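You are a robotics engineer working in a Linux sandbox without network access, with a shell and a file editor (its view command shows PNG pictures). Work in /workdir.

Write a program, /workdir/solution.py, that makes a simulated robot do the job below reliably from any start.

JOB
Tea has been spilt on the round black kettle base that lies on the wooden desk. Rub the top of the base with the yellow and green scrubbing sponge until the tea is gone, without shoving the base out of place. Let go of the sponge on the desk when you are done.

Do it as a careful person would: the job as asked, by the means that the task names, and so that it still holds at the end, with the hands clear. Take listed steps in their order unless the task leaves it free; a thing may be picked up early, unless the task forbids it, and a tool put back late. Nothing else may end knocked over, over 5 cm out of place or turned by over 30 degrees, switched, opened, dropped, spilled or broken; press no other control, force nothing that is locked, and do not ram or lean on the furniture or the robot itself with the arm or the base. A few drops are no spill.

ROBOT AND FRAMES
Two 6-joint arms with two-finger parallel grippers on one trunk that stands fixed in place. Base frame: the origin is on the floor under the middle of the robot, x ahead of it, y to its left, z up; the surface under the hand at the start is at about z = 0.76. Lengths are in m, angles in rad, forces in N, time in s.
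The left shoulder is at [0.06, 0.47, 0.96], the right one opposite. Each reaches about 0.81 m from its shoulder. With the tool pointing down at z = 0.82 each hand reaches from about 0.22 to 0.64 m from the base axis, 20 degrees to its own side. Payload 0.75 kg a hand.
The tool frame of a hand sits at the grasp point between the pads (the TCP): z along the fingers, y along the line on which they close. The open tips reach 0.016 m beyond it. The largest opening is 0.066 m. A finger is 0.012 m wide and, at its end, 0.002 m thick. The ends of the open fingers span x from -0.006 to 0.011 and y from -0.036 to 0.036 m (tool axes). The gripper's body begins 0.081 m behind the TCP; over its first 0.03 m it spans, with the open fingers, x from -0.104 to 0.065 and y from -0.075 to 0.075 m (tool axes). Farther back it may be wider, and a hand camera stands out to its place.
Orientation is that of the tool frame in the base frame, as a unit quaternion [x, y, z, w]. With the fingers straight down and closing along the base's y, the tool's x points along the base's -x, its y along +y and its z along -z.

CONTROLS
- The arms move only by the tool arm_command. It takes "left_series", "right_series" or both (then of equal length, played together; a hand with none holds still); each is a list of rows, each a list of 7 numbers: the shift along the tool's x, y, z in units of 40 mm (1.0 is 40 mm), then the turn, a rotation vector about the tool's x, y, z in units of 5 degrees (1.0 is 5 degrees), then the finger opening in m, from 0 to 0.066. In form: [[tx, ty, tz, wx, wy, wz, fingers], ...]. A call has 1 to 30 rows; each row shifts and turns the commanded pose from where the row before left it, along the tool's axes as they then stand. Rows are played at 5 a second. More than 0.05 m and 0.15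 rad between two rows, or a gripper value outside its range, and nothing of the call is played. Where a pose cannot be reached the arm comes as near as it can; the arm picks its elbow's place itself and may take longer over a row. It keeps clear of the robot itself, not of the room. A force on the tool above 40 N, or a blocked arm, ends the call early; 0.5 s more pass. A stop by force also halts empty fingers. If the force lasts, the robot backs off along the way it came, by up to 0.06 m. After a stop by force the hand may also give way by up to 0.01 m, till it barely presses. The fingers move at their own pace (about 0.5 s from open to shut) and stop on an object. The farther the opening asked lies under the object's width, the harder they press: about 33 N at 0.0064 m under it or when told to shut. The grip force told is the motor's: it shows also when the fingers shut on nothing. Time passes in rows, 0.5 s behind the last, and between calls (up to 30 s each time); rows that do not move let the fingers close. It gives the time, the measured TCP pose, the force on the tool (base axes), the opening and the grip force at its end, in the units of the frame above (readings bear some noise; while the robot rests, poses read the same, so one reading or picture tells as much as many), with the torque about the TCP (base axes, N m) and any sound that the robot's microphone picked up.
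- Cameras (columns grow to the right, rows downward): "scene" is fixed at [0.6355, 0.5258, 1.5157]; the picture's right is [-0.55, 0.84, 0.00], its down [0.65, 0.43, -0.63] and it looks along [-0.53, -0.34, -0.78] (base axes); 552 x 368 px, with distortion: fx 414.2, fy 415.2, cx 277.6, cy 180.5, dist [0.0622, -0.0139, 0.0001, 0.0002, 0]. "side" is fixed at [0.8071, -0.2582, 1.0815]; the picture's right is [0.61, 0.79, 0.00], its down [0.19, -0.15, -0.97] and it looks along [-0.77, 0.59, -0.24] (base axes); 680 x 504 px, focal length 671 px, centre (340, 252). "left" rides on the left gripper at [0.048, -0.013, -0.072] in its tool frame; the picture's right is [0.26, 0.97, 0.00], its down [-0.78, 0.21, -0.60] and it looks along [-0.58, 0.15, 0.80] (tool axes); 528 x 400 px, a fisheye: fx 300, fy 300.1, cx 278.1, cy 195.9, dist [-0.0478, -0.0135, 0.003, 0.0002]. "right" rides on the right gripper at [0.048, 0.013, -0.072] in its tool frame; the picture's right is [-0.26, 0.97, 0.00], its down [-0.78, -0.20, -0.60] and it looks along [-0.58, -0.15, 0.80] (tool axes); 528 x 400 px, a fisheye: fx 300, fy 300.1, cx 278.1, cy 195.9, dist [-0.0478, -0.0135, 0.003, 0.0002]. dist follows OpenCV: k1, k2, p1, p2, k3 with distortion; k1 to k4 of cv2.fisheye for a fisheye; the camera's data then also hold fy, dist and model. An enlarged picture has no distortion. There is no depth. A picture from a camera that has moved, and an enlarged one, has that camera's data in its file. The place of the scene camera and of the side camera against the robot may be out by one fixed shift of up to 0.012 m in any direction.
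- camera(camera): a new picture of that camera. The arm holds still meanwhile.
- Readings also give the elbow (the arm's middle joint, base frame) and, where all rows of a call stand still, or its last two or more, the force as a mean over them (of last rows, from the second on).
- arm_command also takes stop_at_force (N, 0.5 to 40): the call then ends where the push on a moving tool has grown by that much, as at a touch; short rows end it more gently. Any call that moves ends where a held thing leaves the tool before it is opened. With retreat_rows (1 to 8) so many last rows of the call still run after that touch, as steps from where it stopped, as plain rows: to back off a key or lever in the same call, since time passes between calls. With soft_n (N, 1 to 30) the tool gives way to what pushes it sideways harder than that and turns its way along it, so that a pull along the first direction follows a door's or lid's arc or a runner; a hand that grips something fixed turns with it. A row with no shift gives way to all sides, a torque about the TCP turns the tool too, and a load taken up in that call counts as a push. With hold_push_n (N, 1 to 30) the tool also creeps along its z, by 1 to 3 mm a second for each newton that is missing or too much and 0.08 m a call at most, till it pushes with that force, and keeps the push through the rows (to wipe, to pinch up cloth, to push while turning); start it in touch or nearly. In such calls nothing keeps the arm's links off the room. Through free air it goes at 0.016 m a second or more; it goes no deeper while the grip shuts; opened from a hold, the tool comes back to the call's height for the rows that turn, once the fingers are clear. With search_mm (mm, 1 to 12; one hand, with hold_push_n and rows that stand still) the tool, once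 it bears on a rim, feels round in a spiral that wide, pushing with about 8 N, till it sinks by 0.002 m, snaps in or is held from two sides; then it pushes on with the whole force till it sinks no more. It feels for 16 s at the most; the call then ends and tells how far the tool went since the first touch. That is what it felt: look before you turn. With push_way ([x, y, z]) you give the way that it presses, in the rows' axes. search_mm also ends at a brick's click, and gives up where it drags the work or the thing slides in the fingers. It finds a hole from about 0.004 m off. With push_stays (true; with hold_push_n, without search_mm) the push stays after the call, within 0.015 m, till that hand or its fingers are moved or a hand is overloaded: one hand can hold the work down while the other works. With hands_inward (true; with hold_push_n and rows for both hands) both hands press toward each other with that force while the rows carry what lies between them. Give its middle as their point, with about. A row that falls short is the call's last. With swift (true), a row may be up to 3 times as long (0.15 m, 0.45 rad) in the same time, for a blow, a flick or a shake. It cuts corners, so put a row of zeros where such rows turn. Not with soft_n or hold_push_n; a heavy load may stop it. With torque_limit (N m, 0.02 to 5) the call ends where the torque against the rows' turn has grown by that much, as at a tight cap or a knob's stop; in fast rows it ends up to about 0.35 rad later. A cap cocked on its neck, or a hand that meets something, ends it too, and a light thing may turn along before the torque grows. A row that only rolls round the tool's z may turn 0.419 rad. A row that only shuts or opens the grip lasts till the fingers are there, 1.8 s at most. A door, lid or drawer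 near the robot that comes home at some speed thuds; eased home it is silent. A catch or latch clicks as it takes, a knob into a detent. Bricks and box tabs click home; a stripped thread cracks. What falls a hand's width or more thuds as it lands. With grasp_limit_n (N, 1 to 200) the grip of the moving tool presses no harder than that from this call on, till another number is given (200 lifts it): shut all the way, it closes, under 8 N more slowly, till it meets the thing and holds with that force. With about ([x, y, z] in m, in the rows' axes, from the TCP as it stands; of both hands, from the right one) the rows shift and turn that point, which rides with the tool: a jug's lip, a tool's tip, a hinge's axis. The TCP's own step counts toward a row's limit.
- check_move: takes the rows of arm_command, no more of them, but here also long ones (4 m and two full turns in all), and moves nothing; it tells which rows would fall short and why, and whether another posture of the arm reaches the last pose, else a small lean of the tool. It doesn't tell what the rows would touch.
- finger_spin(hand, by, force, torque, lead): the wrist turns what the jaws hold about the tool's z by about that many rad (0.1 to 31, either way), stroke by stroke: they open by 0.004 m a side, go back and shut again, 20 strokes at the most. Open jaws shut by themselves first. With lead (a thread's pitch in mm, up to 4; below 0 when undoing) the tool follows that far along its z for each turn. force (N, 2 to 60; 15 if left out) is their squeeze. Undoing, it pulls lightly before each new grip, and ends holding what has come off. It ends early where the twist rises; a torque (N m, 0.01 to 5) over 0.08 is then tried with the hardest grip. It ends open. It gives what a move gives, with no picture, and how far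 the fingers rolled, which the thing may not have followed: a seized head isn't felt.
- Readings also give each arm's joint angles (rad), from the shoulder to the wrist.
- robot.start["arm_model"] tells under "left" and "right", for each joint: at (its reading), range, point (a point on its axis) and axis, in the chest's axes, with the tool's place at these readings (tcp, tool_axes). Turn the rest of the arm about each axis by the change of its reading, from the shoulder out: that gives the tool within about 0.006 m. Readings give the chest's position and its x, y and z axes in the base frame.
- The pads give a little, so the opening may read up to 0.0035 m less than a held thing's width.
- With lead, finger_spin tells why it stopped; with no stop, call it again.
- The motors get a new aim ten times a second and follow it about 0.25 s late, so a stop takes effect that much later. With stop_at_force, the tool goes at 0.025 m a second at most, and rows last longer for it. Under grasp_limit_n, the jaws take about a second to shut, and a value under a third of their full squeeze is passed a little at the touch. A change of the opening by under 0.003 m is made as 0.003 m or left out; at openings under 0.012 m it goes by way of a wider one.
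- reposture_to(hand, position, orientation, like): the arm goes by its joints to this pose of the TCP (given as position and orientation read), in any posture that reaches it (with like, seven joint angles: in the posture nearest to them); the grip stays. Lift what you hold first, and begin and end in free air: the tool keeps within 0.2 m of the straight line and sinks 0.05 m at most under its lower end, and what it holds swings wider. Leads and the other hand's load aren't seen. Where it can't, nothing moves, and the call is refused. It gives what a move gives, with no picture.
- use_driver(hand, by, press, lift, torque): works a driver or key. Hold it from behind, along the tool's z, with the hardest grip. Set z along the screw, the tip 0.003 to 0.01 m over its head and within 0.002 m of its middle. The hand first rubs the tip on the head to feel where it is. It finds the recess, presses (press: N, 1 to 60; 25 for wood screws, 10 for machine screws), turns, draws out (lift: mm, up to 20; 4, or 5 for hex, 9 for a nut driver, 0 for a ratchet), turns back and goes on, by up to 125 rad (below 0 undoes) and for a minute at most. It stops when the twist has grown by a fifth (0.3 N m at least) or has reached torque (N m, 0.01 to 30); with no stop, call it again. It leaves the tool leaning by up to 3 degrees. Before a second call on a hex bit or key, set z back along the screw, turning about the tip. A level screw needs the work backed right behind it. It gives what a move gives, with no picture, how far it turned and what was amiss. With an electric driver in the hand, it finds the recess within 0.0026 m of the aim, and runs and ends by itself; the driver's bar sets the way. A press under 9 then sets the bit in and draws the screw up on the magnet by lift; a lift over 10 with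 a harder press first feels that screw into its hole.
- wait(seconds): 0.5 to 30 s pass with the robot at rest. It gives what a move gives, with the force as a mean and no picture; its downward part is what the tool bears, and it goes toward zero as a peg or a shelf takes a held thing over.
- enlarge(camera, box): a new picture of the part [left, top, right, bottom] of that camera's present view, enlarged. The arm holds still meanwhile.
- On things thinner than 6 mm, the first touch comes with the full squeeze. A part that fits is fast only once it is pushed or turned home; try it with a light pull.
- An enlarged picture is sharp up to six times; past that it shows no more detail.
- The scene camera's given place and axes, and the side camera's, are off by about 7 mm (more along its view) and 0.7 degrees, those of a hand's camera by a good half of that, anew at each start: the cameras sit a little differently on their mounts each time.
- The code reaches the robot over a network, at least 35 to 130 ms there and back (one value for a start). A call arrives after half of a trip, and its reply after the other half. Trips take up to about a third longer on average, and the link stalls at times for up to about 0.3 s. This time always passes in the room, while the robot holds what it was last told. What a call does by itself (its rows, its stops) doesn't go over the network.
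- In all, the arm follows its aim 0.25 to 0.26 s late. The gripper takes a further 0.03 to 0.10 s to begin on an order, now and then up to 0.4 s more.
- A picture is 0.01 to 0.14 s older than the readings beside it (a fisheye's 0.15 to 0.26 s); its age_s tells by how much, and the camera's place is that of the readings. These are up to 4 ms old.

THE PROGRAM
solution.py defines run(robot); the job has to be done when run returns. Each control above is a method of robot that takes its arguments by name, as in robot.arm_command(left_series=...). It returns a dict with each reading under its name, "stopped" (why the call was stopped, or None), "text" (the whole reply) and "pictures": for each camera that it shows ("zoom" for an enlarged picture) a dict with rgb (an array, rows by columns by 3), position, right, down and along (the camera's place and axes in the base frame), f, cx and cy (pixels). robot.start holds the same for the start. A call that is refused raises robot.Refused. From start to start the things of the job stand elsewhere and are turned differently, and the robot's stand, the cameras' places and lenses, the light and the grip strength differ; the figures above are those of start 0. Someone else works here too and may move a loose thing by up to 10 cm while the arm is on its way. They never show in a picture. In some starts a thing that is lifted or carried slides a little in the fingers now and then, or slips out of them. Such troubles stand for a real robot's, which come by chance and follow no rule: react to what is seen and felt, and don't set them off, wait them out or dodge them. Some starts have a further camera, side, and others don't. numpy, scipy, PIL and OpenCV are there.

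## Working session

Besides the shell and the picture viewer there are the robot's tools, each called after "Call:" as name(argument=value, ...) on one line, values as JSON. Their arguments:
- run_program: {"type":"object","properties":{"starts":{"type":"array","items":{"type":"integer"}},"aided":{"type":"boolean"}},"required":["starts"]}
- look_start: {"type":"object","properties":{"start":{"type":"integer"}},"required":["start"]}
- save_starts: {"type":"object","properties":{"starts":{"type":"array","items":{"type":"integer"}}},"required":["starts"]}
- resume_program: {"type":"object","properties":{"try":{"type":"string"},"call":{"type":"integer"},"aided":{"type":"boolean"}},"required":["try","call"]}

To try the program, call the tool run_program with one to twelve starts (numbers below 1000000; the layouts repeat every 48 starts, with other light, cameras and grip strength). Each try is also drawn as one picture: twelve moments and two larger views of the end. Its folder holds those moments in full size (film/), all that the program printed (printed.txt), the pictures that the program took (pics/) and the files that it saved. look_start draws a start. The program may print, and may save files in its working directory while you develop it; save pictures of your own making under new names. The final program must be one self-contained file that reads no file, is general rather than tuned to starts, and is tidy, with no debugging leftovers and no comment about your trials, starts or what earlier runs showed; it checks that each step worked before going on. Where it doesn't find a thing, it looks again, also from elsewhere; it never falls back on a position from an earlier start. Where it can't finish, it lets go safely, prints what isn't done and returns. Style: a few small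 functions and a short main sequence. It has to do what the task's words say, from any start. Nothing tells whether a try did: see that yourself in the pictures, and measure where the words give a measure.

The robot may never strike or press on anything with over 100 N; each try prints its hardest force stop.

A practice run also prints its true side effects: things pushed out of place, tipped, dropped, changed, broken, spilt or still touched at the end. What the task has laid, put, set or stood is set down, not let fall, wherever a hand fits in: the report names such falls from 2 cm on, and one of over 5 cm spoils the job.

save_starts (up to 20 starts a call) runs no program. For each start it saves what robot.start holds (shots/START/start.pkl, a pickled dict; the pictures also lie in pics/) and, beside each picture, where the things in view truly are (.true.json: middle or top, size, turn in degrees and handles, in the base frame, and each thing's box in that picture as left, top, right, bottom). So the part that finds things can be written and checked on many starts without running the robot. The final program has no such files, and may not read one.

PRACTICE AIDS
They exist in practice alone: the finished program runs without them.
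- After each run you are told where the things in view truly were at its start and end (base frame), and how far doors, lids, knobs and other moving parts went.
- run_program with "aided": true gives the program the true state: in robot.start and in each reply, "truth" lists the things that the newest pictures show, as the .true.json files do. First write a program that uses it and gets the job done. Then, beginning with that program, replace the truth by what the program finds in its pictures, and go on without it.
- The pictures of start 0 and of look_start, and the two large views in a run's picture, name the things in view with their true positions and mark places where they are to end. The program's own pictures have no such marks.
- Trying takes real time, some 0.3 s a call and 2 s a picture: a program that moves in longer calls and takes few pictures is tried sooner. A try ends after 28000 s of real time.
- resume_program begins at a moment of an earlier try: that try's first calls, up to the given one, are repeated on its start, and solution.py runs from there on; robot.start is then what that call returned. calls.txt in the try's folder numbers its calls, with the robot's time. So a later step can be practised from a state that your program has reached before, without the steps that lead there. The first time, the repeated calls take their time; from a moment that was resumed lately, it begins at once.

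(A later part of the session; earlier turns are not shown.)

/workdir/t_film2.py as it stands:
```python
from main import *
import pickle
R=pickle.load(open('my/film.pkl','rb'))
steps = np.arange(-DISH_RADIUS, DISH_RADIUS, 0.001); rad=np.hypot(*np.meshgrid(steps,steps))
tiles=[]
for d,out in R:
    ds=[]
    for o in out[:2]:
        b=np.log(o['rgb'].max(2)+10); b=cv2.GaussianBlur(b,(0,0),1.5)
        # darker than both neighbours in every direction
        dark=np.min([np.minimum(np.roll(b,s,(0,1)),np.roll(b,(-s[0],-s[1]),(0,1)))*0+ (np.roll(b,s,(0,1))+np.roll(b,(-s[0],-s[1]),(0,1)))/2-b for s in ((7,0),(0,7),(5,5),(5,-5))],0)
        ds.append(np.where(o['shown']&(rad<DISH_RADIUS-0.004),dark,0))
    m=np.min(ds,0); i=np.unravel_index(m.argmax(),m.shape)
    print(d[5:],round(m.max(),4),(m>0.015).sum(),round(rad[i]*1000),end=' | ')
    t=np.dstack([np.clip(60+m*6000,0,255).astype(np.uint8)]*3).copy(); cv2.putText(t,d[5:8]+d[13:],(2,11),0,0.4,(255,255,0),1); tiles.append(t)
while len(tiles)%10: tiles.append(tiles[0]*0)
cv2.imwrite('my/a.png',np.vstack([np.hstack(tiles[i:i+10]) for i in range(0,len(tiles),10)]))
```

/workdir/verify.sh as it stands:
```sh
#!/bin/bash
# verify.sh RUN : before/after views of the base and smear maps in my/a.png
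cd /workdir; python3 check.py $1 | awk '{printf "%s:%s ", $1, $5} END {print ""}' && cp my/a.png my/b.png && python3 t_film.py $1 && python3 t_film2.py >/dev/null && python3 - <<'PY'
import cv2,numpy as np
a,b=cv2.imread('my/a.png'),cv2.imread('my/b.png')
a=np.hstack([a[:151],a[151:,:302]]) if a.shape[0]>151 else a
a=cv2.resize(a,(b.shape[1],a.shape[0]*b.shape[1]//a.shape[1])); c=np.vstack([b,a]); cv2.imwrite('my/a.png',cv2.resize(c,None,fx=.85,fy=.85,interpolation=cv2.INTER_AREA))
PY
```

```bash
cd /workdir && ./verify.sh 046
```

```text
046_start133766:1.9 046_start165212:1.0 046_start152633:0.6 046_start96032:1.3 046_start140055:0.9 046_start146344:1.0 046_start121188:0.7 046_start108610:0.4 046_start114899:1.5 046_start102321:0.8 046_start127477:0.8 046_start158922:2.5 
12
```

```bash
cd /workdir && sed -n 330,961p solution.py | head -330
```

```text
        radius = np.linalg.norm(outward, axis=1)
        chosen = (np.abs(radius - BASE_RADIUS) < slack) & (np.sum(outward * inward, 1) < -0.95 * radius)
        if np.sum(sectors[chosen].sum(0) >= 3) < 8:
            return None
        x = fit_edge(misfit, x, expected, spread).x
    return Base(x[:3], x[3:]) if np.mean(np.abs(misfit(x))) < 0.9 and abs(x[2] - guess.middle[2]) < 0.025 else None


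# ---------------------------------------------------------------- arms

class Hand:
    """One arm, moved by poses of its TCP in the base frame."""

    def __init__(self, robot, side):
        self.robot, self.side, self.fingers = robot, side, OPEN
        start, model = robot.start, robot.start["arm_model"][side]
        chest, chest_axes = np.array(start["chest position"]), np.array(start["chest axes"])
        self.rest, self.limits = np.array(model["at"])[JOINTS], np.array(model["range"])[JOINTS]
        self.pivots = chest + np.array(model["point"])[JOINTS] @ chest_axes
        self.hinges = np.array(model["axis"])[JOINTS] @ chest_axes
        self.hinges /= np.linalg.norm(self.hinges, axis=1)[:, None]
        self.rest_tcp = chest + np.array(model["tcp"]) @ chest_axes
        self.rest_axes = Rotation.from_matrix((np.array(model["tool_axes"]) @ chest_axes).T).as_matrix()
        self.shoulder = self.pivots[1]
        self.lag, self.shift = np.zeros(6), np.zeros(3)
        self.grip = Grip()                   # the latest grip, and the sponge as this hand last saw it lie
        self.seen = Sponge(UP * (DESK_Z + SPONGE[2]), 0.0, np.zeros(2))
        self.read(start)
        view = View(start["pictures"][side])
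        self.mount = (view.position - self.position) @ self.axes
        self.brightest = view.brightness

    def read(self, reply):
        self.joints = np.array(reply[self.side + "_joint angles"])[JOINTS]
        self.position = np.array(reply[self.side + "_position"])
        self.axes = Rotation.from_quat(reply[self.side + "_orientation"]).as_matrix()
        self.opening, self.squeeze = reply[self.side + "_opening"], reply[self.side + "_finger_force"]

    def forward(self, joints):
        """The TCP's position and axes at these joint angles, and the Jacobian."""
        axes, origin, hinges, pivots = np.eye(3), np.zeros(3), [], []
        for hinge, pivot, step in zip(self.hinges, self.pivots, turn(self.hinges * (joints - self.rest)[:, None])):
            hinges.append(axes @ hinge)
            pivots.append(axes @ pivot + origin)
            origin, axes = origin + axes @ (pivot - step @ pivot), axes @ step
        tcp = axes @ self.rest_tcp + origin
        return tcp, axes @ self.rest_axes, np.hstack([np.cross(hinges, tcp - pivots), hinges]).T

    def inverse(self, position, axes, joints):
        for _ in range(30):
            tcp, now, jacobian = self.forward(joints)
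            error = np.r_[position - tcp, turn_vector(axes @ now.T)]
            if np.abs(error).max() < 2e-5:
                break
            step = np.linalg.solve(jacobian.T @ jacobian + 1e-5 * np.eye(6), jacobian.T @ error)
            joints = np.clip(joints + step * min(1, 0.3 / np.abs(step).max()), *self.limits.T)
        return joints

    def outward(self, point):
        """The yaw in which the arm points when it reaches for a point."""
        return bearing(point - self.shoulder)

    def yaw(self, position, axes):
        """The yaw of a pose, counted the way round that the wrist can turn."""
        return nearest(bearing(axes[:, 1]) - np.pi / 2, self.outward(position))

    def reaches(self, position, axes, spare=0.01):
        wrist = position - WRIST * axes[:, 2]
        return (np.linalg.norm(wrist - self.shoulder) < REACH - spare and apart(wrist, self.shoulder) > 0.16 + spare
                and abs(self.yaw(position, axes) - self.outward(position)) < TWIST - 10 * spare)

    def holds(self):
        """Whether the sponge is between the shut fingers; where the light squeeze leaves a doubt, a picture tells."""
        if self.fingers != SQUEEZE or self.squeeze > 2.5:
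            return self.fingers == SQUEEZE
        flanks = [[back, across, -self.grip.depth] for back in (0.02, 0.027, 0.034) for across in (-0.022, 0.022)]
        return self.green_share(TIP + flanks @ turn([0, -self.grip.pitch, 0])) > 0.75

    def play(self, rows):
        reply = self.robot.arm_command(**{self.side + "_series": rows})
        self.read(reply)
        if reply["stopped"]:
            self.lag = np.zeros(6)
        return reply["stopped"]

    def follow(self, poses):
        """Go through poses, one a row, leading each joint by its play."""
        poses, stops = list(poses), 0
        while poses:
            before, joints, lag, rows, count = self.joints, self.joints, self.lag, [], 0
            aim = self.forward(joints + lag)[:2]
            while count < len(poses) and len(rows) < 26:
                wanted = self.inverse(*poses[count], joints)
                joints, lag, count = wanted, np.clip(lag + 8 * (wanted - joints), -PLAY, PLAY), count + 1
                for to in line(aim, self.forward(joints + lag)[:2], 0.045, 0.14):
                    shift, twist = (to[0] - aim[0]) @ aim[1], turn_vector(aim[1].T @ to[1])
                    rows.append([*(shift / 0.04).tolist(), *(np.degrees(twist) / 5).tolist(), self.fingers])
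                    aim = to
            stopped = self.play(rows)
            if self.fingers == SQUEEZE and not self.holds():
                raise Trouble("the sponge slipped out of the fingers")
            if not stopped:
                dragged = (self.joints - before) * np.sign(lag) > 0.004
                self.lag = np.where(dragged, np.sign(lag) * PLAY, np.clip(joints + lag - self.joints, -PLAY, PLAY))
            elif "held thing" in stopped and stops < 8:     # a soft thing that shifts in the fingers stops the arm too
                count, stops = np.argmin([np.linalg.norm(pose[0] - self.position) + 0.1 * np.linalg.norm(
                    pose[1] - self.axes) for pose in poses[:count]]), stops + 1
            else:
                raise Trouble(f"the {self.side} arm stopped: {stopped}")
            poses = poses[count:]

    def move(self, position, axes=None, step=0.03, about=np.zeros(3)):
        """Go to a pose so that the point about (tool axes) keeps to a straight line."""
        axes = self.axes if axes is None else axes
        swing = self.yaw(position, axes) - self.yaw(self.position, self.axes)
        tilt = turn_vector(self.axes.T @ turn(-UP * swing) @ axes)
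        start, end = self.position + self.axes @ about, position + axes @ about
        count = int(np.ceil(max(np.linalg.norm(end - start) / step, np.hypot(swing, np.linalg.norm(tilt)) / 0.11, 1)))
        shares = np.arange(1, count + 1) / count
        turns = [turn(UP * swing * share) @ self.axes @ turn(tilt * share) for share in shares]
        self.follow((start + (end - start) * share - now @ about, now) for share, now in zip(shares, turns))

    def travel(self, position, axes):
        """Take the empty hand to a pose, over the top of whatever stands on the desk."""
        if apart(position, self.position) > 0.06:
            if self.position[2] < TRAVEL_Z - 0.02:
                self.move(self.raised(self.position, self.axes))
            if position[2] < TRAVEL_Z - 0.02:
                self.move(self.raised(position, axes), axes, step=0.04)
        self.move(position, axes, step=0.04 if position[2] > TRAVEL_Z - 0.02 else 0.02)

    def raised(self, position, axes):
        """The place above a pose at travelling height, drawn in towards the shoulder as far as the reach demands."""
        above = at_height(position, TRAVEL_Z)
        beyond = np.linalg.norm(above - WRIST * axes[:, 2] - self.shoulder) - REACH + 0.01
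        return above - heading(self.outward(above)) * max(1.2 * beyond, 0)

    def park(self):
        place = at_height(self.shoulder + [0.22, -0.05 * np.sign(self.shoulder[1]), 0], 1.05)
        if np.linalg.norm(place - self.position) > 0.04:
            self.travel(place, fingers_down(0.0))

    def set_fingers(self, opening):
        self.fingers = opening
        for _ in range(3):
            if not self.play([[0] * 6 + [opening]] * 4):
                break

    def look(self):
        """A picture at rest. Those with the fingertips in free air also tell how the camera sits on its mount."""
        self.read(self.robot.wait(seconds=0.5))
        view = View(self.robot.camera(camera=self.side)["pictures"][self.side])
        view.pivot = self.position
        if self.fingers == OPEN and self.position[2] > DESK_Z + 0.09:
            self.brightest = np.maximum(self.brightest, view.brightness)
            self.shift = camera_shift(self.side, view, self.axes, self.brightest)
        view.position = view.position + self.axes @ self.shift
        return view

    def green_share(self, points):
        """The share of these points (tool axes) at which a new picture shows the sponge's green."""
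        view = self.look()
        return np.mean(view.read(view.greenness, self.position + points @ self.axes.T) > 0.09)

    def unhidden(self, view, pixels):
        """Which pixels of this hand's latest view lie clear of its open fingers."""
        rays, camera = view.rays(pixels.astype(float)) @ self.axes, self.mount + self.shift
        crossing = camera + rays * (TIP[2] - camera[2]) / np.maximum(rays[..., 2:], 0.01)
        return view.inside(pixels, 3) & ((np.abs(crossing[..., 1]) < 0.0305) | (crossing[..., 0] > 0.0115))


# ---------------------------------------------------------------- looking for things

def fixed_views(robot):
    names = [name for name in robot.start["pictures"] if name not in ("left", "right")]
    return [View(robot.camera(camera=name)["pictures"][name]) for name in names]


def search(robot, hands, spot, name):
    """Look for a thing from where the cameras are, then with the arms out of the way, then all round each arm."""
    found = spot(fixed_views(robot) + [hand.look() for hand in hands])
    if found is not None:
        return found
    for hand in hands:
        hand.park()
    views = fixed_views(robot)
    for hand in hands:
        for angle in np.sign(hand.shoulder[1]) * np.array([-0.9, 0.0, 0.9, 1.8]):
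            hand.travel(at_height(hand.shoulder + 0.3 * heading(angle), 1.05), fingers_down(angle))
            views.append(hand.look())
            found = spot(views)
            if found is not None:
                return found
        hand.park()
    raise Trouble(f"the {name} is nowhere to be seen")


def make_room(hands, working):
    for hand in hands:
        if hand is not working:
            hand.park()


def look_over_base(hand, base, height, swing):
    """Bring the base into the gap between the fingers and measure it: (view, base), the base None if it isn't there."""
    sight = np.array([-0.41, -hand.mount[1] / (TIP[2] - hand.mount[2]), 1.0])
    for pitch in PITCHES:
        axes = fingers_down(hand.outward(base.middle) + swing, pitch)
        position = base.middle - axes @ (hand.mount + sight * height / -(axes @ sight)[2])
        if hand.reaches(position, axes):
            break
    hand.travel(position, axes)
    view = hand.look()
    return view, fit_base(view, base, 0.13)


def find_base(robot, hands):
    """The hand that is nearer to the base, and the base as it sees it."""
    wrong = []
    for _ in range(3):
        middle = search(robot, hands, lambda views: spot_base(views, wrong), "kettle base")
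        hand = min(hands, key=lambda one: apart(one.shoulder, middle))
        make_room(hands, hand)
        _, base = look_over_base(hand, Base(middle, np.zeros(2)), 0.26, 0.0)
        if base is not None:
            return hand, base
        wrong.append(middle)
    raise Trouble("nothing that looks like the kettle base proves to be it")


def find_tea(hand, base):
    """The base measured anew and the tea on it, as points from its middle. Glare moves between the two looks."""
    steps = np.arange(-DISH_RADIUS, DISH_RADIUS, 0.001)
    dish = at_height(np.stack(np.meshgrid(steps, steps), -1), -RIM_HEIGHT)
    to_rim, stains, spots = DISH_RADIUS - apart(dish, np.zeros(2)), [], []
    for height, swing in ((0.25, -0.5), (0.23, 0.5)):
        view, base = look_over_base(hand, base, height, swing)
        if base is None:
            raise Trouble("the kettle base is no longer where it was")
        pixels = view.pixels(view.pivot + (base.middle + dish - view.pivot) @ level(base.lean))
        shown = (to_rim > 0.002) & hand.unhidden(view, pixels) & (sample(view.greenness, pixels) < 0.15)
        yellow = np.where(shown, sample(view.yellowness, pixels), np.nan)
        stains.append(cv2.GaussianBlur(np.nan_to_num(yellow - np.nanmedian(yellow)), (0, 0), 1.0))
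        spots.append(dark_spots(sample(view.brightness, pixels)) * (shown & (to_rim > 0.008)))
    puddles = cv2.blur(np.max(stains, axis=0), (5, 5)) > 0.15
    drops = np.min([stain - cv2.GaussianBlur(stain, (0, 0), 6) for stain in stains], axis=0) > 0.06
    smears = np.min(spots, axis=0) > 0.022
    return base, dish[puddles | drops | smears]


def map_desk(robot, hand, base, sponge):
    """Look over the desk between the sponge and the base, from its near edge on."""
    between = (base.middle + sponge.middle) / 2
    axes = fingers_down(bearing(between))
    hand.travel(hand.raised(between - 0.14 * heading(bearing(between)), axes), axes)
    views = [View(picture) for picture in robot.start["pictures"].values()] + fixed_views(robot) + [hand.look()]
    return Desk(sponge.middle, bare_desk(views))


def measure_sponge(hand, guess):
    """The sponge as a near picture shows it; None unless it lies flat near the guess."""
    view = hand.look()
    for outline in sorted(green_outlines(view), key=len, reverse=True)[:3]:
        outline = outline[hand.unhidden(view, outline)][::3]
        if len(outline) > 30 and apart(view.on_plane(view.rays(outline.mean(0)), guess.middle[2]), guess.middle) < 0.15:
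            sponge, misfit = fit_sponge(view, outline)
            if misfit < 2.0 and sponge.middle[2] < DESK_Z + 2 * SPONGE[2] and np.linalg.norm(sponge.lean) < 0.15:
                return sponge._replace(yaw=nearest(sponge.yaw, guess.yaw, np.pi))
    return None


# ---------------------------------------------------------------- handling the sponge

def grasp_pose(sponge, grip, side=1, roll=0.0, push=0.0):
    """The hand's pose on a lying sponge; it may be rolled so that one finger is low, and that finger pushed inwards."""
    ahead, across = heading(sponge.yaw), heading(sponge.yaw + np.pi / 2) * side
    axes = turn(ahead * roll * side) @ fingers_down(sponge.yaw, grip.pitch)
    low_tip = sponge.middle + ahead * grip.along + across * (push - OPEN / 2) - UP * grip.depth
    return low_tip - axes @ (TIP - [0, side * OPEN / 2, 0]), level(sponge.lean).T @ axes


def cramped(points, margin=0.0):
    return np.any(np.all(np.abs(points[..., :2]) < STAND + margin, axis=-1))


def can_grasp(hand, sponge, grip, spare):
    stations = (grip._replace(along=0.0, depth=-0.014), grip._replace(along=grip.along + SLIDE, depth=-0.01))
    return all(hand.reaches(position, axes, spare)
               and not cramped(position + np.outer([-0.036, 0.036], axes[:, 1]), spare / 2)
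               for position, axes in (grasp_pose(sponge, station) for station in stations))


def plan_grasp(hand, sponge, pitches, spare):
    """The sponge with the yaw from which this hand can take it, and the grip; None if it is out of reach."""
    facing = nearest(sponge.yaw, hand.outward(sponge.middle), np.pi)
    plans = ((sponge._replace(yaw=facing + flip), Grip(pitch=pitch)) for pitch in pitches for flip in (0.0, np.pi))
    return next((plan for plan in plans if can_grasp(hand, *plan, spare)), None)


def can_take(hand, sponge, pitches):
    """Whether a hand has reach to spare for the sponge, as it needs where another has laid it."""
    return plan_grasp(hand, sponge._replace(lean=np.zeros(2)), pitches, 0.023) is not None


def first_in_reach(hand, poses):
    return next((pose for pose in poses if hand.reaches(*pose)), poses[-1])


def draw_in(hand, sponge, base):
    """Draw a sponge that lies too far off, or too near the robot's stand, into reach; gives where it lies then."""
    facing = sponge._replace(yaw=hand.outward(sponge.middle))
    towards = bearing(sponge.middle) if cramped(sponge.middle, 0.07) else facing.yaw + np.pi
    ways = [0.06 * heading(towards + swing) for swing in (0.0, 0.5, -0.5, 1.0, -1.0)]
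    way = max(ways, key=lambda one: min(apart(sponge.middle + one, base.middle), BASE_RADIUS + 0.06))
    position, axes = first_in_reach(hand, [grasp_pose(facing, Grip(0.0, 0.006, pitch)) for pitch in PITCHES])
    if not hand.reaches(position, axes, 0.0):
        raise Trouble(f"the sponge lies out of the {hand.side} hand's reach")
    hand.move(position + UP * 0.04, axes)
    hand.set_fingers(PINCH)
    for shift in (0, way, way + UP * 0.022):
        hand.move(position + shift, axes, step=0.006)
    hand.seen = sponge._replace(middle=sponge.middle + way)
    hand.set_fingers(OPEN)
    unsnag(hand)
    return hand.seen


def push_over(hand, edge, way):
    """Push a sponge that stands on its side over onto its yellow face."""
    yaw = nearest(way, hand.outward(edge), np.pi)
```

View /workdir/my/a.png

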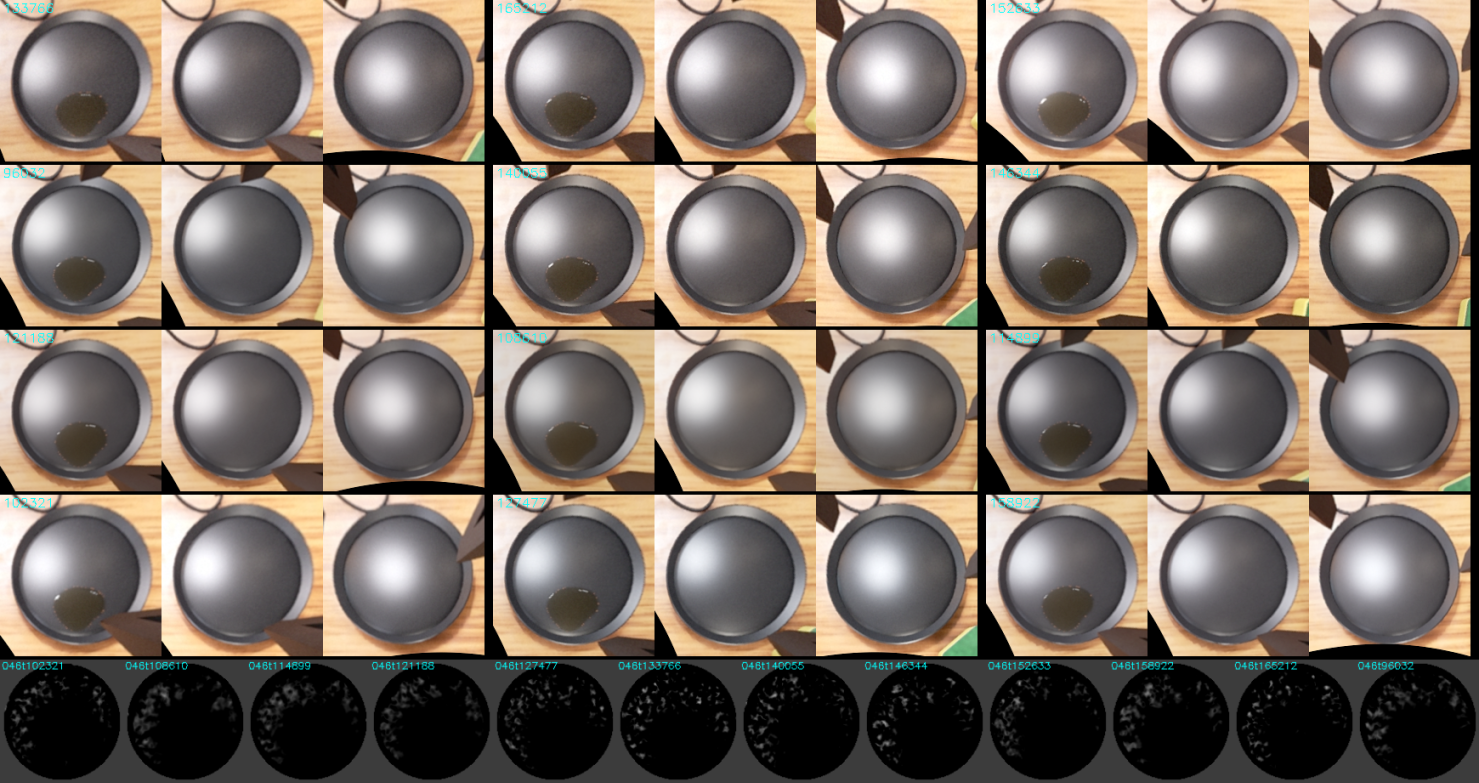

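View /workdir/runs/046_start158922/film.png

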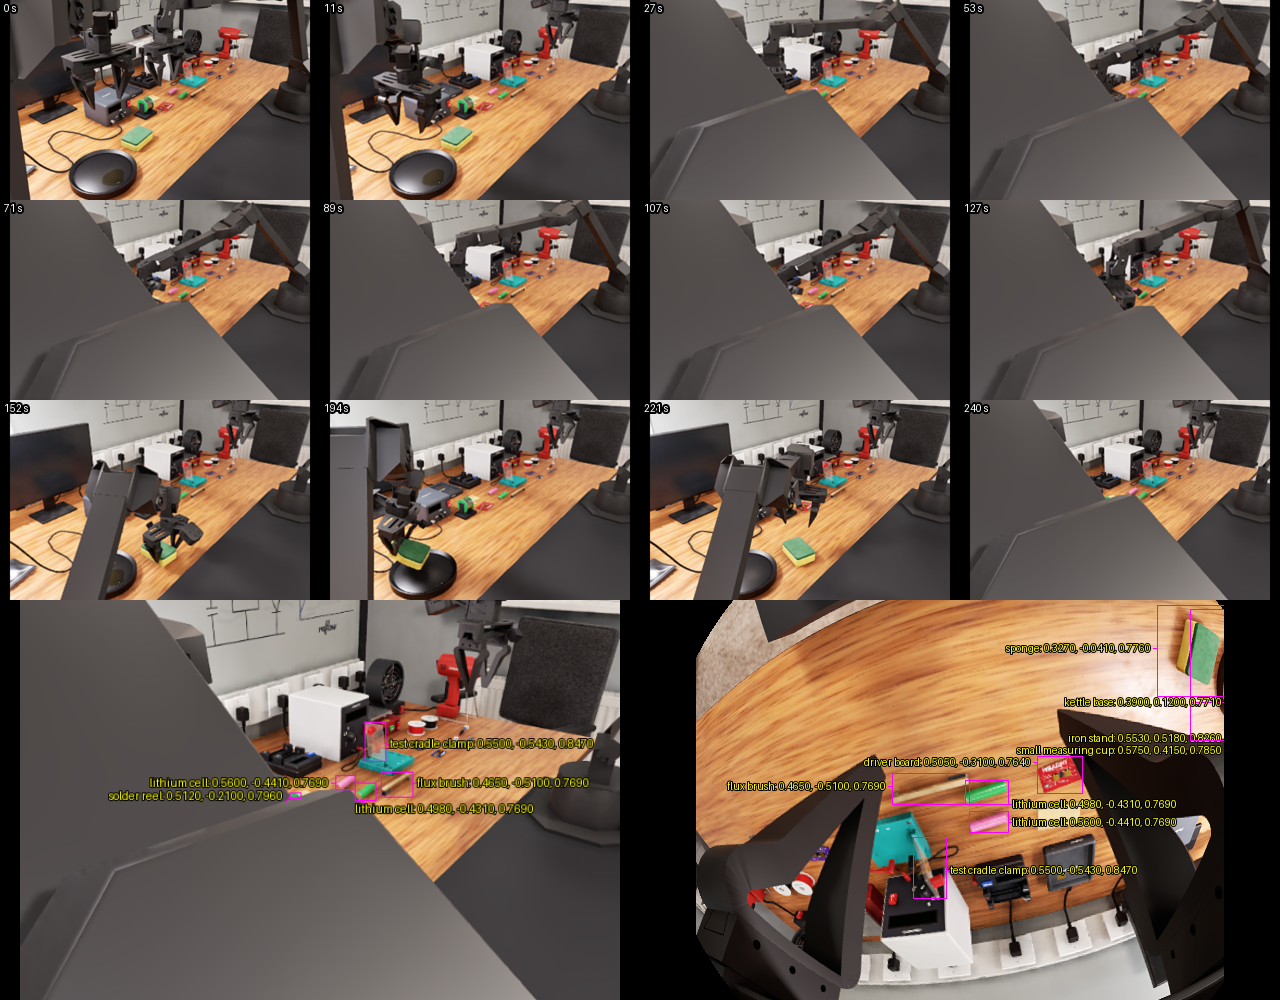

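```bash
cd /workdir && sed -n 660,961p solution.py; cat runs/046_start158922/printed.txt
```

```text
    pitches = [pitch * np.sign(np.cos(yaw - hand.outward(edge))) for pitch in PITCHES]
    position, axes = first_in_reach(hand, [(edge - fingers_down(yaw, pitch) @ TIP, fingers_down(yaw, pitch))
                                           for pitch in pitches])
    for forward, rise in ((-0.035, 0.03), (-0.035, -0.016), (0.0, -0.016), (0.04, -0.006), (0.04, 0.03)):
        hand.move(position + heading(way) * forward + UP * rise, axes, step=0.008)


def inspect(hand, sponge):
    """Measure the sponge from above. Should it stand on its side, lay it flat first."""
    for _ in range(3):
        facing = Sponge(sponge.middle, hand.outward(sponge.middle), np.zeros(2))
        hand.travel(*first_in_reach(hand, [grasp_pose(facing, Grip(-0.01, -0.085, pitch)) for pitch in PITCHES]))
        measured = measure_sponge(hand, sponge)
        if measured:
            return measured
        upright = spot_upright(hand.look(), sponge.middle)
        if upright:
            push_over(hand, *upright)
        sponge = spot_sponge([hand.look()] + fixed_views(hand.robot)) or sponge
    raise Trouble("the sponge does not lie where it did")


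def approach(hand, sponge, base):
    """Plan a grasp, and come down over the sponge, measuring it on the way: (sponge, grip, side of the low finger)."""
    sponge = inspect(hand, sponge)
    if not plan_grasp(hand, sponge, PITCHES, 0.01):
        sponge = inspect(hand, draw_in(hand, sponge, base))
    plan = plan_grasp(hand, sponge, PITCHES, 0.01)
    if plan is None:
        raise Trouble(f"the {hand.side} hand has no way to grasp the sponge")
    sponge, grip = plan
    side = 1 if np.sin(hand.outward(sponge.middle) - sponge.yaw) > 0 else -1
    hand.move(*grasp_pose(sponge, grip._replace(along=0.0, depth=-0.05)))
    for _ in range(4):
        hover = grasp_pose(sponge, grip._replace(along=0.0, depth=-0.014), side, ROLL, -0.005)
        hand.move(*hover, step=0.02)
        before, sponge = sponge, measure_sponge(hand, sponge)
        if sponge is None or not can_grasp(hand, sponge, grip, -0.006):
            raise Trouble("the sponge has been moved")
        if apart(before.middle, sponge.middle) < 0.003 and np.linalg.norm(hand.position - hover[0]) < 0.005:
            break
    return sponge, grip, side


def slip_over(hand, sponge, grip, side, leeway):
    """The sponge fills the open hand exactly: one finger goes down first and pushes it into line for the other.

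    Gives the sponge between the fingertips. If it tilts, a finger is on its edge: the hand backs off and gives None.
    """
    def go(*stations):
        poses = [(hand.position, hand.axes)]
        for roll, push, depth, step in stations:
            position, axes = grasp_pose(sponge, grip._replace(depth=depth), side, roll, push)
            poses += line(poses[-1], (position, turn(UP * side * YIELD * max(push, 0)) @ axes), step, 0.04)
        hand.follow(poses[1:])

    go((ROLL, -0.006, -0.012, 0.008), (ROLL, -0.006, 0.007, 0.005),
       (ROLL, 0.007, 0.007, 0.003), (0, 0.014, 0.007, 0.02))
    now = measure_sponge(hand, sponge)
    if now:
        tip, twist = seat(hand, now)
        if abs((now.lean - sponge.lean) @ heading(now.yaw)[:2]) < leeway and abs(tip[1]) < 0.005 and abs(twist) < 0.14:
            return now
    go((ROLL, 0.01, 0.006, 0.02), (ROLL, -0.002, 0.002, 0.004), (ROLL, -0.002, -0.016, 0.008), (0, 0, -0.016, 0.02))
    unsnag(hand)
    return None


def seat(hand, sponge):
    """Where the fingertips are from the middle of the sponge's top, in its axes, and how far it is turned from them."""
    axes = level(sponge.lean) @ hand.axes
    tip = (hand.position + axes @ TIP - sponge.middle) @ turn(UP * sponge.yaw)
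    return tip, nearest(sponge.yaw - hand.yaw(hand.position, axes), 0.0)


def line_up(hand, sponge, grip):
    """Turn the open fingers till they lie square to the sponge, which else wedges in them, and lower them."""
    for _ in range(3):
        tip, twist = seat(hand, sponge)
        if abs(twist) < 0.04 and tip[2] + grip.depth < 0.003:
            break
        axes, sink = turn(UP * 0.8 * twist) @ hand.axes, max(tip[2] + grip.depth - 0.001, 0)
        hand.move(hand.position + (hand.axes - axes) @ TIP - UP * sink, axes, step=0.003)
        if grip.pitch > STEEP:
            break
        sponge = measure_sponge(hand, sponge)
        if sponge is None:
            break
    return sponge


def pick_up(hand, sponge, base):
    """Take the sponge by one end and lift it."""
    for leeway in (0.035, 0.04, 0.05, 0.06):
        sponge, grip, side = approach(hand, sponge, base)
        hand.seen = sponge
        between = slip_over(hand, sponge, grip, side, leeway)
        seated = between and line_up(hand, between, grip)
        if seated:
            along, _, height = seat(hand, seated)[0]
            hand.grip, hand.seen = grip._replace(along=along, depth=-height), seated
            hand.set_fingers(SQUEEZE)
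            hand.move(hand.position + UP * CARRY, step=0.01)
            return
        if between:
            let_go(hand)
    raise Trouble("the fingers did not get round the sponge")


def carry(hand, position, axes):
    """Move the held sponge, turning it about its middle."""
    hand.move(position, axes, step=0.02, about=TIP + turn([0, hand.grip.pitch, 0]) @ [hand.grip.along, 0, 0])


def clings(hand):
    """Whether the sponge has come along with the raised hand: it shows between the fingertips and does not lie flat."""
    gap = np.stack(np.meshgrid(np.linspace(-0.006, 0.01, 10), np.linspace(-0.031, 0.031, 40)), -1)
    for rise in (0.015, 0.0):
        if hand.green_share(at_height(gap, TIP[2])) < 0.01:
            break
        now, before = measure_sponge(hand, hand.seen._replace(middle=hand.position)), hand.seen
        if now is None or now.middle[2] > before.middle[2] + 0.01 or np.linalg.norm(now.lean - before.lean) > 0.14:
            return True
        hand.move(hand.position + UP * rise, step=0.005)
    return False


def tip_depth(hand):
    """How far the fingertips are under the top of the lying sponge."""
    return hand.seen.middle[2] - (hand.position + hand.axes @ TIP)[2]


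def slide_out(hand, forward):
    """Open the fingers, slide them forward and then up, wriggling lest the sponge wedge between them."""
    hand.set_fingers(OPEN)
    position, axes = hand.position, hand.axes
    shifts = [heading(hand.yaw(position, axes)) * way for way in np.arange(0, forward + 0.001, 0.003)]
    shifts += [shifts[-1] + UP * rise for rise in np.linspace(0, max(tip_depth(hand) + 0.016, 0), 6)]
    wriggle = [turn(UP * 0.07 * np.sin(k * np.pi / 2)) @ axes for k in range(len(shifts) - 1)] + [axes]
    hand.follow((position + (axes - now) @ TIP + shift, now) for shift, now in zip(shifts, wriggle))


def unsnag(hand):
    """Should the foam have caught on one fingertip, pin it down with the other and open the hand."""
    depths = [0.005, 0.007, 0.009, 0.007, 0.011]
    while clings(hand):
        if not depths:
            raise Trouble("the sponge clings to the fingers")
        hand.set_fingers(PINCH)
        hand.move(hand.position + UP * (tip_depth(hand) - depths.pop(0)), step=0.005)
        slide_out(hand, 0.0)


def let_go(hand):
    slide_out(hand, SLIDE)
    unsnag(hand)


def free_place(desk, base, hand, taker):
    """Where and how this hand can lay the sponge on bare desk for a taker, near the line from its home to the base."""
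    (home, bare), top = desk, min(hand.seen.middle[2], DESK_Z + SPONGE[2] + 0.008)
    way = (base.middle - home)[:2]
    aside = apart(GRID, home[:2] + np.clip((GRID - home[:2]) @ way / (way @ way + 1e-9), 0, 1)[..., None] * way)
    gap = apart(GRID, base.middle) - BASE_RADIUS
    stretch = np.maximum(apart(GRID, hand.shoulder), apart(GRID, taker.shoulder)) - REACH
    cost = aside + 0.2 * apart(GRID, home) - 0.3 * bare + np.maximum(stretch + 0.07, 0) + np.maximum(0.085 - gap, 0)
    free = (gap > 0.055) & ((aside < 0.035) | (bare > 0.4))
    now, swings = hand.yaw(hand.position, hand.axes), sorted(np.arange(-12, 12) * np.pi / 12, key=abs)
    for pitches, usable in ((PITCHES[:2], (bare > 0.8) & (stretch < -0.01)),
                            (PITCHES[:3], (bare > 0.7) & (stretch < 0.0)),
                            (PITCHES[:4], free & (stretch < 0.03))):
        for cell, swing in product(GRID[usable][np.argsort(cost[usable])][:1000], swings):
            sponge = Sponge(at_height(cell, top), now + swing, hand.seen.lean)
            spine = cell + np.outer([-0.015, 0.025, 0.025 + SLIDE], heading(sponge.yaw)[:2])
            if (sample(free, (spine - GRID[0, 0])[:, ::-1] / CELL).all()
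                    and can_grasp(hand, sponge, hand.grip, 0.01) and can_take(taker, sponge, pitches)):
                return sponge
    raise Trouble("there is no free place for the sponge")


def put_down(hand, place):
    """Lay the sponge down; gives it as it is then seen to lie."""
    position, axes = grasp_pose(place, hand.grip)
    hand.seen = place
    carry(hand, position + UP * CARRY, axes)
    hand.move(position + UP * 0.002, axes, step=0.008)
    let_go(hand)
    return inspect(hand, place)


def fetch_sponge(hands, wiper, desk, base, sponge):
    """Get the sponge into the wiping hand, fingers upright. If that hand has to stretch, it is first laid nearer."""
    nearer = min(hands, key=lambda hand: apart(hand.shoulder, sponge.middle))
    for hand in (wiper if can_take(wiper, sponge, PITCHES[:3]) else nearer, wiper):
        make_room(hands, hand)
        pick_up(hand, sponge, base)
        if hand is wiper and hand.grip.pitch in PITCHES[:2]:
            return
        sponge = put_down(hand, free_place(desk, base, hand, wiper))
    pick_up(wiper, sponge, base)


# ---------------------------------------------------------------- rubbing

def rub_pose(hand, base, yaw, tilt, out, height):
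    """The pose with the sponge's free edge that far out from the base's middle and that high over its top."""
    grip = hand.grip
    edge = base.middle - heading(yaw) * out + UP * (height - RIM_HEIGHT)
    tip = edge + fingers_down(yaw, tilt) @ ([-grip.along, 0, grip.depth] - EDGE)
    axes = fingers_down(yaw, tilt + grip.pitch)
    return tip - axes @ TIP, level(base.lean).T @ axes


def plan_strokes(hand, base, tea):
    """(yaw, tilt) of overlapping strokes from the base's middle to its rim, over the tea or else all round."""
    strokes = {}
    for yaw in hand.outward(base.middle) + np.linspace(-2.6, 2.6, 61):
        for tilt in (0.6, 0.45, 0.27):
            if all(hand.reaches(*rub_pose(hand, base, yaw, tilt, out, 0.015)) for out in (0.0, DISH_RADIUS)):
                strokes[yaw] = tilt
    chosen = []
    if not len(tea):
        tea = np.array([heading(angle) for angle in np.linspace(0, 2 * np.pi, 24)]) * 0.04

    def covered(yaw, half_width):
        return (tea @ heading(yaw) < 0.005) & (np.abs(tea @ heading(yaw + np.pi / 2)) < half_width)

    while strokes and len(chosen) < 10:
        best = max(strokes, key=lambda yaw: covered(yaw, 0.016).sum())
        if not covered(best, 0.016).any():
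            break
        chosen.append((best, strokes[best]))
        tea = tea[~covered(best, 0.019)]
    return sorted(chosen)


def rub(hand, base, tea, press):
    """Rub out to the rim and back along each stroke, measuring the base before each and easing off if it gives."""
    strokes = plan_strokes(hand, base, tea)
    if not strokes:
        raise Trouble("the tea is out of reach")
    for number, (yaw, tilt) in enumerate(strokes):
        for _ in range(3):
            carry(hand, *rub_pose(hand, base, yaw, tilt, 0.02, 0.02))
            before, base = base, fit_base(hand.look(), base, 0.13)
            if base is None:
                raise Trouble("the kettle base is no longer where it was")
            if apart(before.middle, base.middle) < 0.012:
                break
        if number and apart(before.middle, base.middle) > 0.008:
            press -= 0.003
        outs = np.linspace(0.0, DISH_RADIUS - 0.007, 14)
        hand.follow([rub_pose(hand, base, yaw, tilt, 0.0, height) for height in np.linspace(0.014, 0.004 - press, 5)]
                    + [rub_pose(hand, base, yaw, tilt, out, 0.004 - press) for out in outs])
        hand.follow([rub_pose(hand, base, yaw, tilt, out, -press) for out in outs[::-1]]
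                    + [rub_pose(hand, base, yaw, tilt, 0.0, height) for height in (0.0, 0.015, 0.03)])
    return base


# ---------------------------------------------------------------- the job

def clear_hands(hands, desk, base):
    """After a mishap: lay the sponge down if it is still held, and get the fingers free of it."""
    for hand in hands:
        for _ in range(3):
            try:
                if hand.holds():
                    hand.move(at_height(hand.position, max(hand.position[2], DESK_Z + 0.075)), step=0.01)
                    put_down(hand, free_place(desk, base, hand, hand))
                elif hand.fingers < OPEN or hand.position[2] < DESK_Z + 0.05:
                    let_go(hand)
                hand.park()
                break
            except (Trouble, hand.robot.Refused) as trouble:
                print(f"While clearing the {hand.side} hand: {trouble}.")


def run(robot):
    hands = [Hand(robot, "left"), Hand(robot, "right")]
    desk, base, rubs, undone = None, None, 0, "the tea is not wiped up"
    for round_ in range(ROUNDS + 1):
        try:
            wiper, base = find_base(robot, hands)
            base, tea = find_tea(wiper, base)
            clean = rubs and len(tea) <= (0 if rubs < 3 else 30)
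            undone = "the sponge is not seen to lie on the desk" if clean else "the tea is not wiped up"
            sponge = search(robot, hands, spot_sponge, "sponge")
            if clean and apart(sponge.middle, base.middle) > BASE_RADIUS + 0.03:
                wiper.park()
                print("The tea is gone and the sponge lies on the desk.")
                return
            if round_ < ROUNDS:
                desk = desk or map_desk(robot, wiper, base, sponge)
                fetch_sponge(hands, wiper, desk, base, sponge)
                if not clean:
                    base, rubs = rub(wiper, base, tea, PRESS + 0.002 * min(rubs, 2)), rubs + 1
                put_down(wiper, free_place(desk, base, wiper, wiper))
        except (Trouble, robot.Refused) as trouble:
            print(f"Beginning again: {trouble}.")
            clear_hands(hands, desk, base)
    clear_hands(hands, desk, base)
    print(f"Not done: {undone}.")
The tea is gone and the sponge lies on the desk.
```

```bash
cd /workdir && cut -c1-150 runs/046_start158922/calls.txt | sed -n 20,100p; ls runs/046_start158922/pics | grep right | grep png | tr '\n' ' '
```

```text
20 16.9 s camera
21 18.0 s wait
22 18.0 s camera
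23 19.5 s arm_command
24 19.6 s camera
25 19.7 s camera
26 20.8 s wait
27 20.9 s camera
28 24.3 s arm_command
29 27.1 s arm_command
30 28.2 s arm_command
31 29.3 s wait
32 29.3 s camera
33 34.4 s arm_command
34 35.4 s arm_command
35 36.4 s wait
36 36.5 s camera
37 40.9 s arm_command
38 42.0 s wait
39 42.1 s camera
40 46.6 s arm_command
41 47.7 s wait
42 47.8 s camera
43 48.9 s wait
44 49.0 s camera
45 50.4 s arm_command
46 51.5 s wait
47 51.5 s camera
48 52.6 s wait
49 52.7 s camera
50 53.5 s arm_command
51 58.5 s arm_command
52 59.6 s wait
53 59.7 s camera
54 64.9 s arm_command
55 65.9 s arm_command
56 67.0 s wait
57 67.0 s camera
58 71.3 s arm_command
59 72.3 s wait
60 72.4 s camera
61 77.0 s arm_command
62 78.0 s wait
63 78.1 s camera
64 79.2 s wait
65 79.3 s camera
66 80.7 s arm_command
67 81.8 s wait
68 81.8 s camera
69 82.9 s wait
70 83.0 s camera
71 83.8 s arm_command
72 89.0 s arm_command
73 90.1 s wait
74 90.2 s camera
75 95.2 s arm_command
76 96.2 s arm_command
77 97.3 s wait
78 97.3 s camera
79 101.6 s arm_command
80 102.7 s wait
81 102.7 s camera
82 104.6 s arm_command
83 105.6 s wait
84 105.7 s camera
85 107.3 s arm_command
86 109.1 s arm_command
87 111.7 s arm_command
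88 113.8 s arm_command
89 115.4 s arm_command
90 120.4 s arm_command
91 121.4 s wait
92 121.5 s camera
93 122.9 s arm_command
94 126.1 s arm_command
95 127.3 s arm_command
96 128.4 s wait
97 128.4 s camera
98 129.7 s arm_command
99 132.4 s arm_command
100 135.5 s arm_command
000_right.png 006_right.png 024_right.png 035_right.png 040_right.png 044_right.png 048_right.png 050_right.png 053_right.png 056_right.png 061_right.png 066_right.png 070_right.png 074_right.png 076_right.png 079_right.png 082_right.png 087_right.png 092_right.png 096_right.png 099_right.png 110_right.png 116_right.png 176_right.png 193_right.png 
```

```bash
cd /workdir && for d in runs/044_* runs/045_* runs/046_*; do echo -n "$(basename $d):$(wc -l < $d/calls.txt):$(wc -l < $d/printed.txt) "; done
```

```text
044_start20046:126:1 044_start30000:95:1 044_start30049:133:1 044_start30098:128:1 044_start30147:103:1 044_start30196:122:1 044_start30245:129:1 044_start30295:177:1 044_start30344:130:1 044_start30393:127:1 044_start30442:123:1 044_start30492:129:1 045_start43213:131:1 045_start43550:126:1 045_start43887:129:1 045_start44224:125:1 045_start44561:134:1 045_start44898:126:1 045_start45235:126:1 045_start45572:129:1 045_start45909:92:1 045_start46248:128:1 045_start46589:135:1 045_start46927:125:1 046_start102321:128:1 046_start108610:126:1 046_start114899:129:1 046_start121188:129:1 046_start127477:127:1 046_start133766:128:1 046_start140055:128:1 046_start146344:130:1 046_start152633:126:1 046_start158922:165:1 046_start165212:125:1 046_start96032:127:1 
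```

```bash
cd /workdir && python3 - <<'PY'
import cv2, numpy as np
ids=[40,44,48,50,53,56,61,66,70,74,76,79,82,87,92,96,99,110]
ims=[]
for i in ids:
    im=cv2.imread(f'runs/046_start158922/pics/{i:03d}_right.png'); im=cv2.resize(im,None,fx=.46,fy=.46,interpolation=cv2.INTER_AREA)
    cv2.putText(im,str(i),(4,16),0,.55,(255,255,0),2); ims.append(im)
cv2.imwrite('my/c.png',np.vstack([np.hstack(ims[k:k+6]) for k in range(0,18,6)]))
PY
```

```text
(no output)
```

View /workdir/my/c.png

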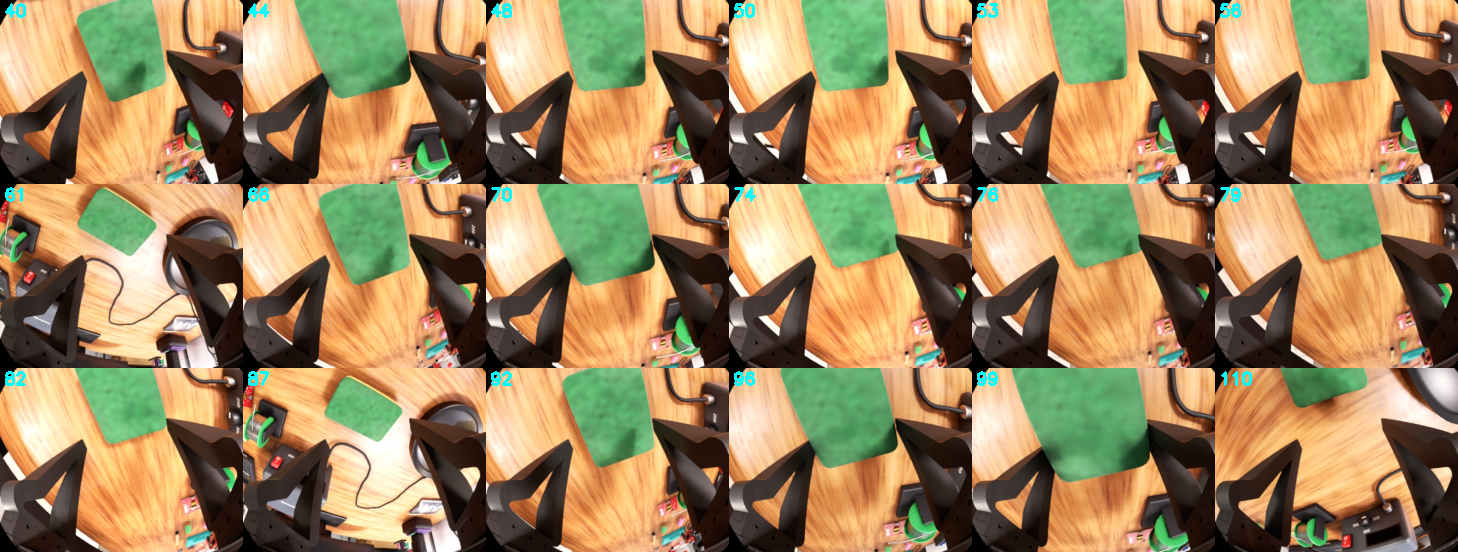

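Call:
run_program(starts=[200013])

```text
start 200013: the program ran to its end; ended at 176 s after 126 calls; force stops 0; side effects: none; picture: runs/047_start200013/film.png
truly, at the start (base frame, m): sponge middle [0.327, -0.147, 0.776]; solder reel middle [0.512, -0.21, 0.796], turned -90.0 degrees; soldering station power switch middle [0.56, -0.154, 0.819], turned to -12.0 degrees (shut -12.0, open 12.0); soldering station heat dial middle [0.556, -0.116, 0.788], turned to 0.0 degrees (shut 0.0, open 180.0); driver board middle [0.505, -0.31, 0.764], turned -82.0 degrees; soldering station middle [0.623, -0.11, 0.805], turned -90.0 degrees; kettle base middle [0.39, 0.12, 0.771], turned -90.0 degrees; plywood tag middle [0.595, -0.32, 0.762], turned -96.0 degrees; lithium cell middle [0.498, -0.431, 0.769], turned -85.0 degrees; lithium cell middle [0.56, -0.441, 0.769], turned -85.0 degrees; flux brush middle [0.465, -0.51, 0.769], turned -90.0 degrees; iron cord middle [0.554, 0.127, 0.795]; test cradle clamp middle [0.55, -0.543, 0.847], turned to 105.0 degrees (shut 0.0, open 105.0); drill charging dock middle [0.735, -0.305, 0.772], turned -90.0 degrees; gooseneck holder middle [0.443, 0.389, 0.801], turned -90.0 degrees
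truly, at the end (base frame, m): sponge middle [0.316, -0.035, 0.776]; soldering iron middle [0.541, 0.463, 0.869], turned -6.0 degrees; gooseneck holder middle [0.443, 0.389, 0.801], turned -90.0 degrees; needle-nose pliers middle [0.406, 0.498, 0.765], turned -140.0 degrees; flux brush middle [0.465, -0.51, 0.769], turned -90.0 degrees; lithium cell middle [0.498, -0.431, 0.769], turned -85.0 degrees; usb stick middle [0.484, 0.449, 0.764], turned 110.0 degrees; test cradle clamp middle [0.55, -0.543, 0.847], turned to 105.0 degrees (shut 0.0, open 105.0); driver board middle [0.505, -0.31, 0.764], turned -82.0 degrees; lithium cell middle [0.56, -0.441, 0.769], turned -85.0 degrees; iron stand middle [0.553, 0.518, 0.826], turned -90.0 degrees; solder reel middle [0.512, -0.21, 0.796], turned -90.0 degrees; kettle base middle [0.39, 0.12, 0.771], turned -90.0 degrees; test cradle middle [0.555, -0.61, 0.776], turned -90.0 degrees; small top drawer middle [0.654, 0.575, 0.903], slid to 0.0 (shut 0.0, open 0.085); parts bag middle [0.585, 0.29, 0.77], turned -75.0 degrees
truly, parts that move: soldering station power switch turns from -12 (shut) to 12 (open) degrees: -12 at the start, -12 to -12 on the way, -12 at the end; soldering station heat dial turns from 0 (shut) to 180 (open) degrees: 0 at the start, 0 to 0 on the way, 0 at the end; test cradle clamp turns from 0 (shut) to 105 (open) degrees: 105 at the start, 105 to 105 on the way, 105 at the end; cordless drill trigger slides from 0 (shut) to 8 (open) mm: -0 at the start, -0 to -0 on the way, -0 at the end; drill chuck turns from 0 (shut) to 360 (open) degrees: -0 at the start, -0 to -0 on the way, -0 at the end; small top drawer slides from 0 (shut) to 85 (open) mm: 0 at the start, 0 to 0 on the way, 0 at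 the end
The tea is gone and the sponge lies on the desk.
```

```bash
cd /workdir && python3 check.py 047; cp my/a.png my/d.png; cmp solution.py my/final_v2.py && echo same; grep -nE "open\(|imread|imwrite|pickle|truth|np\.(load|save)" solution.py
```

```text
047_start200013 base shift mm 1.2 ['014', '139', '142']
same
```

View /workdir/my/d.png

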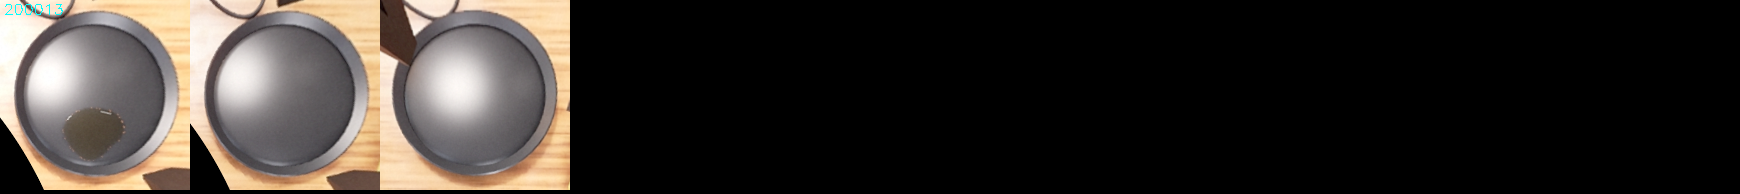

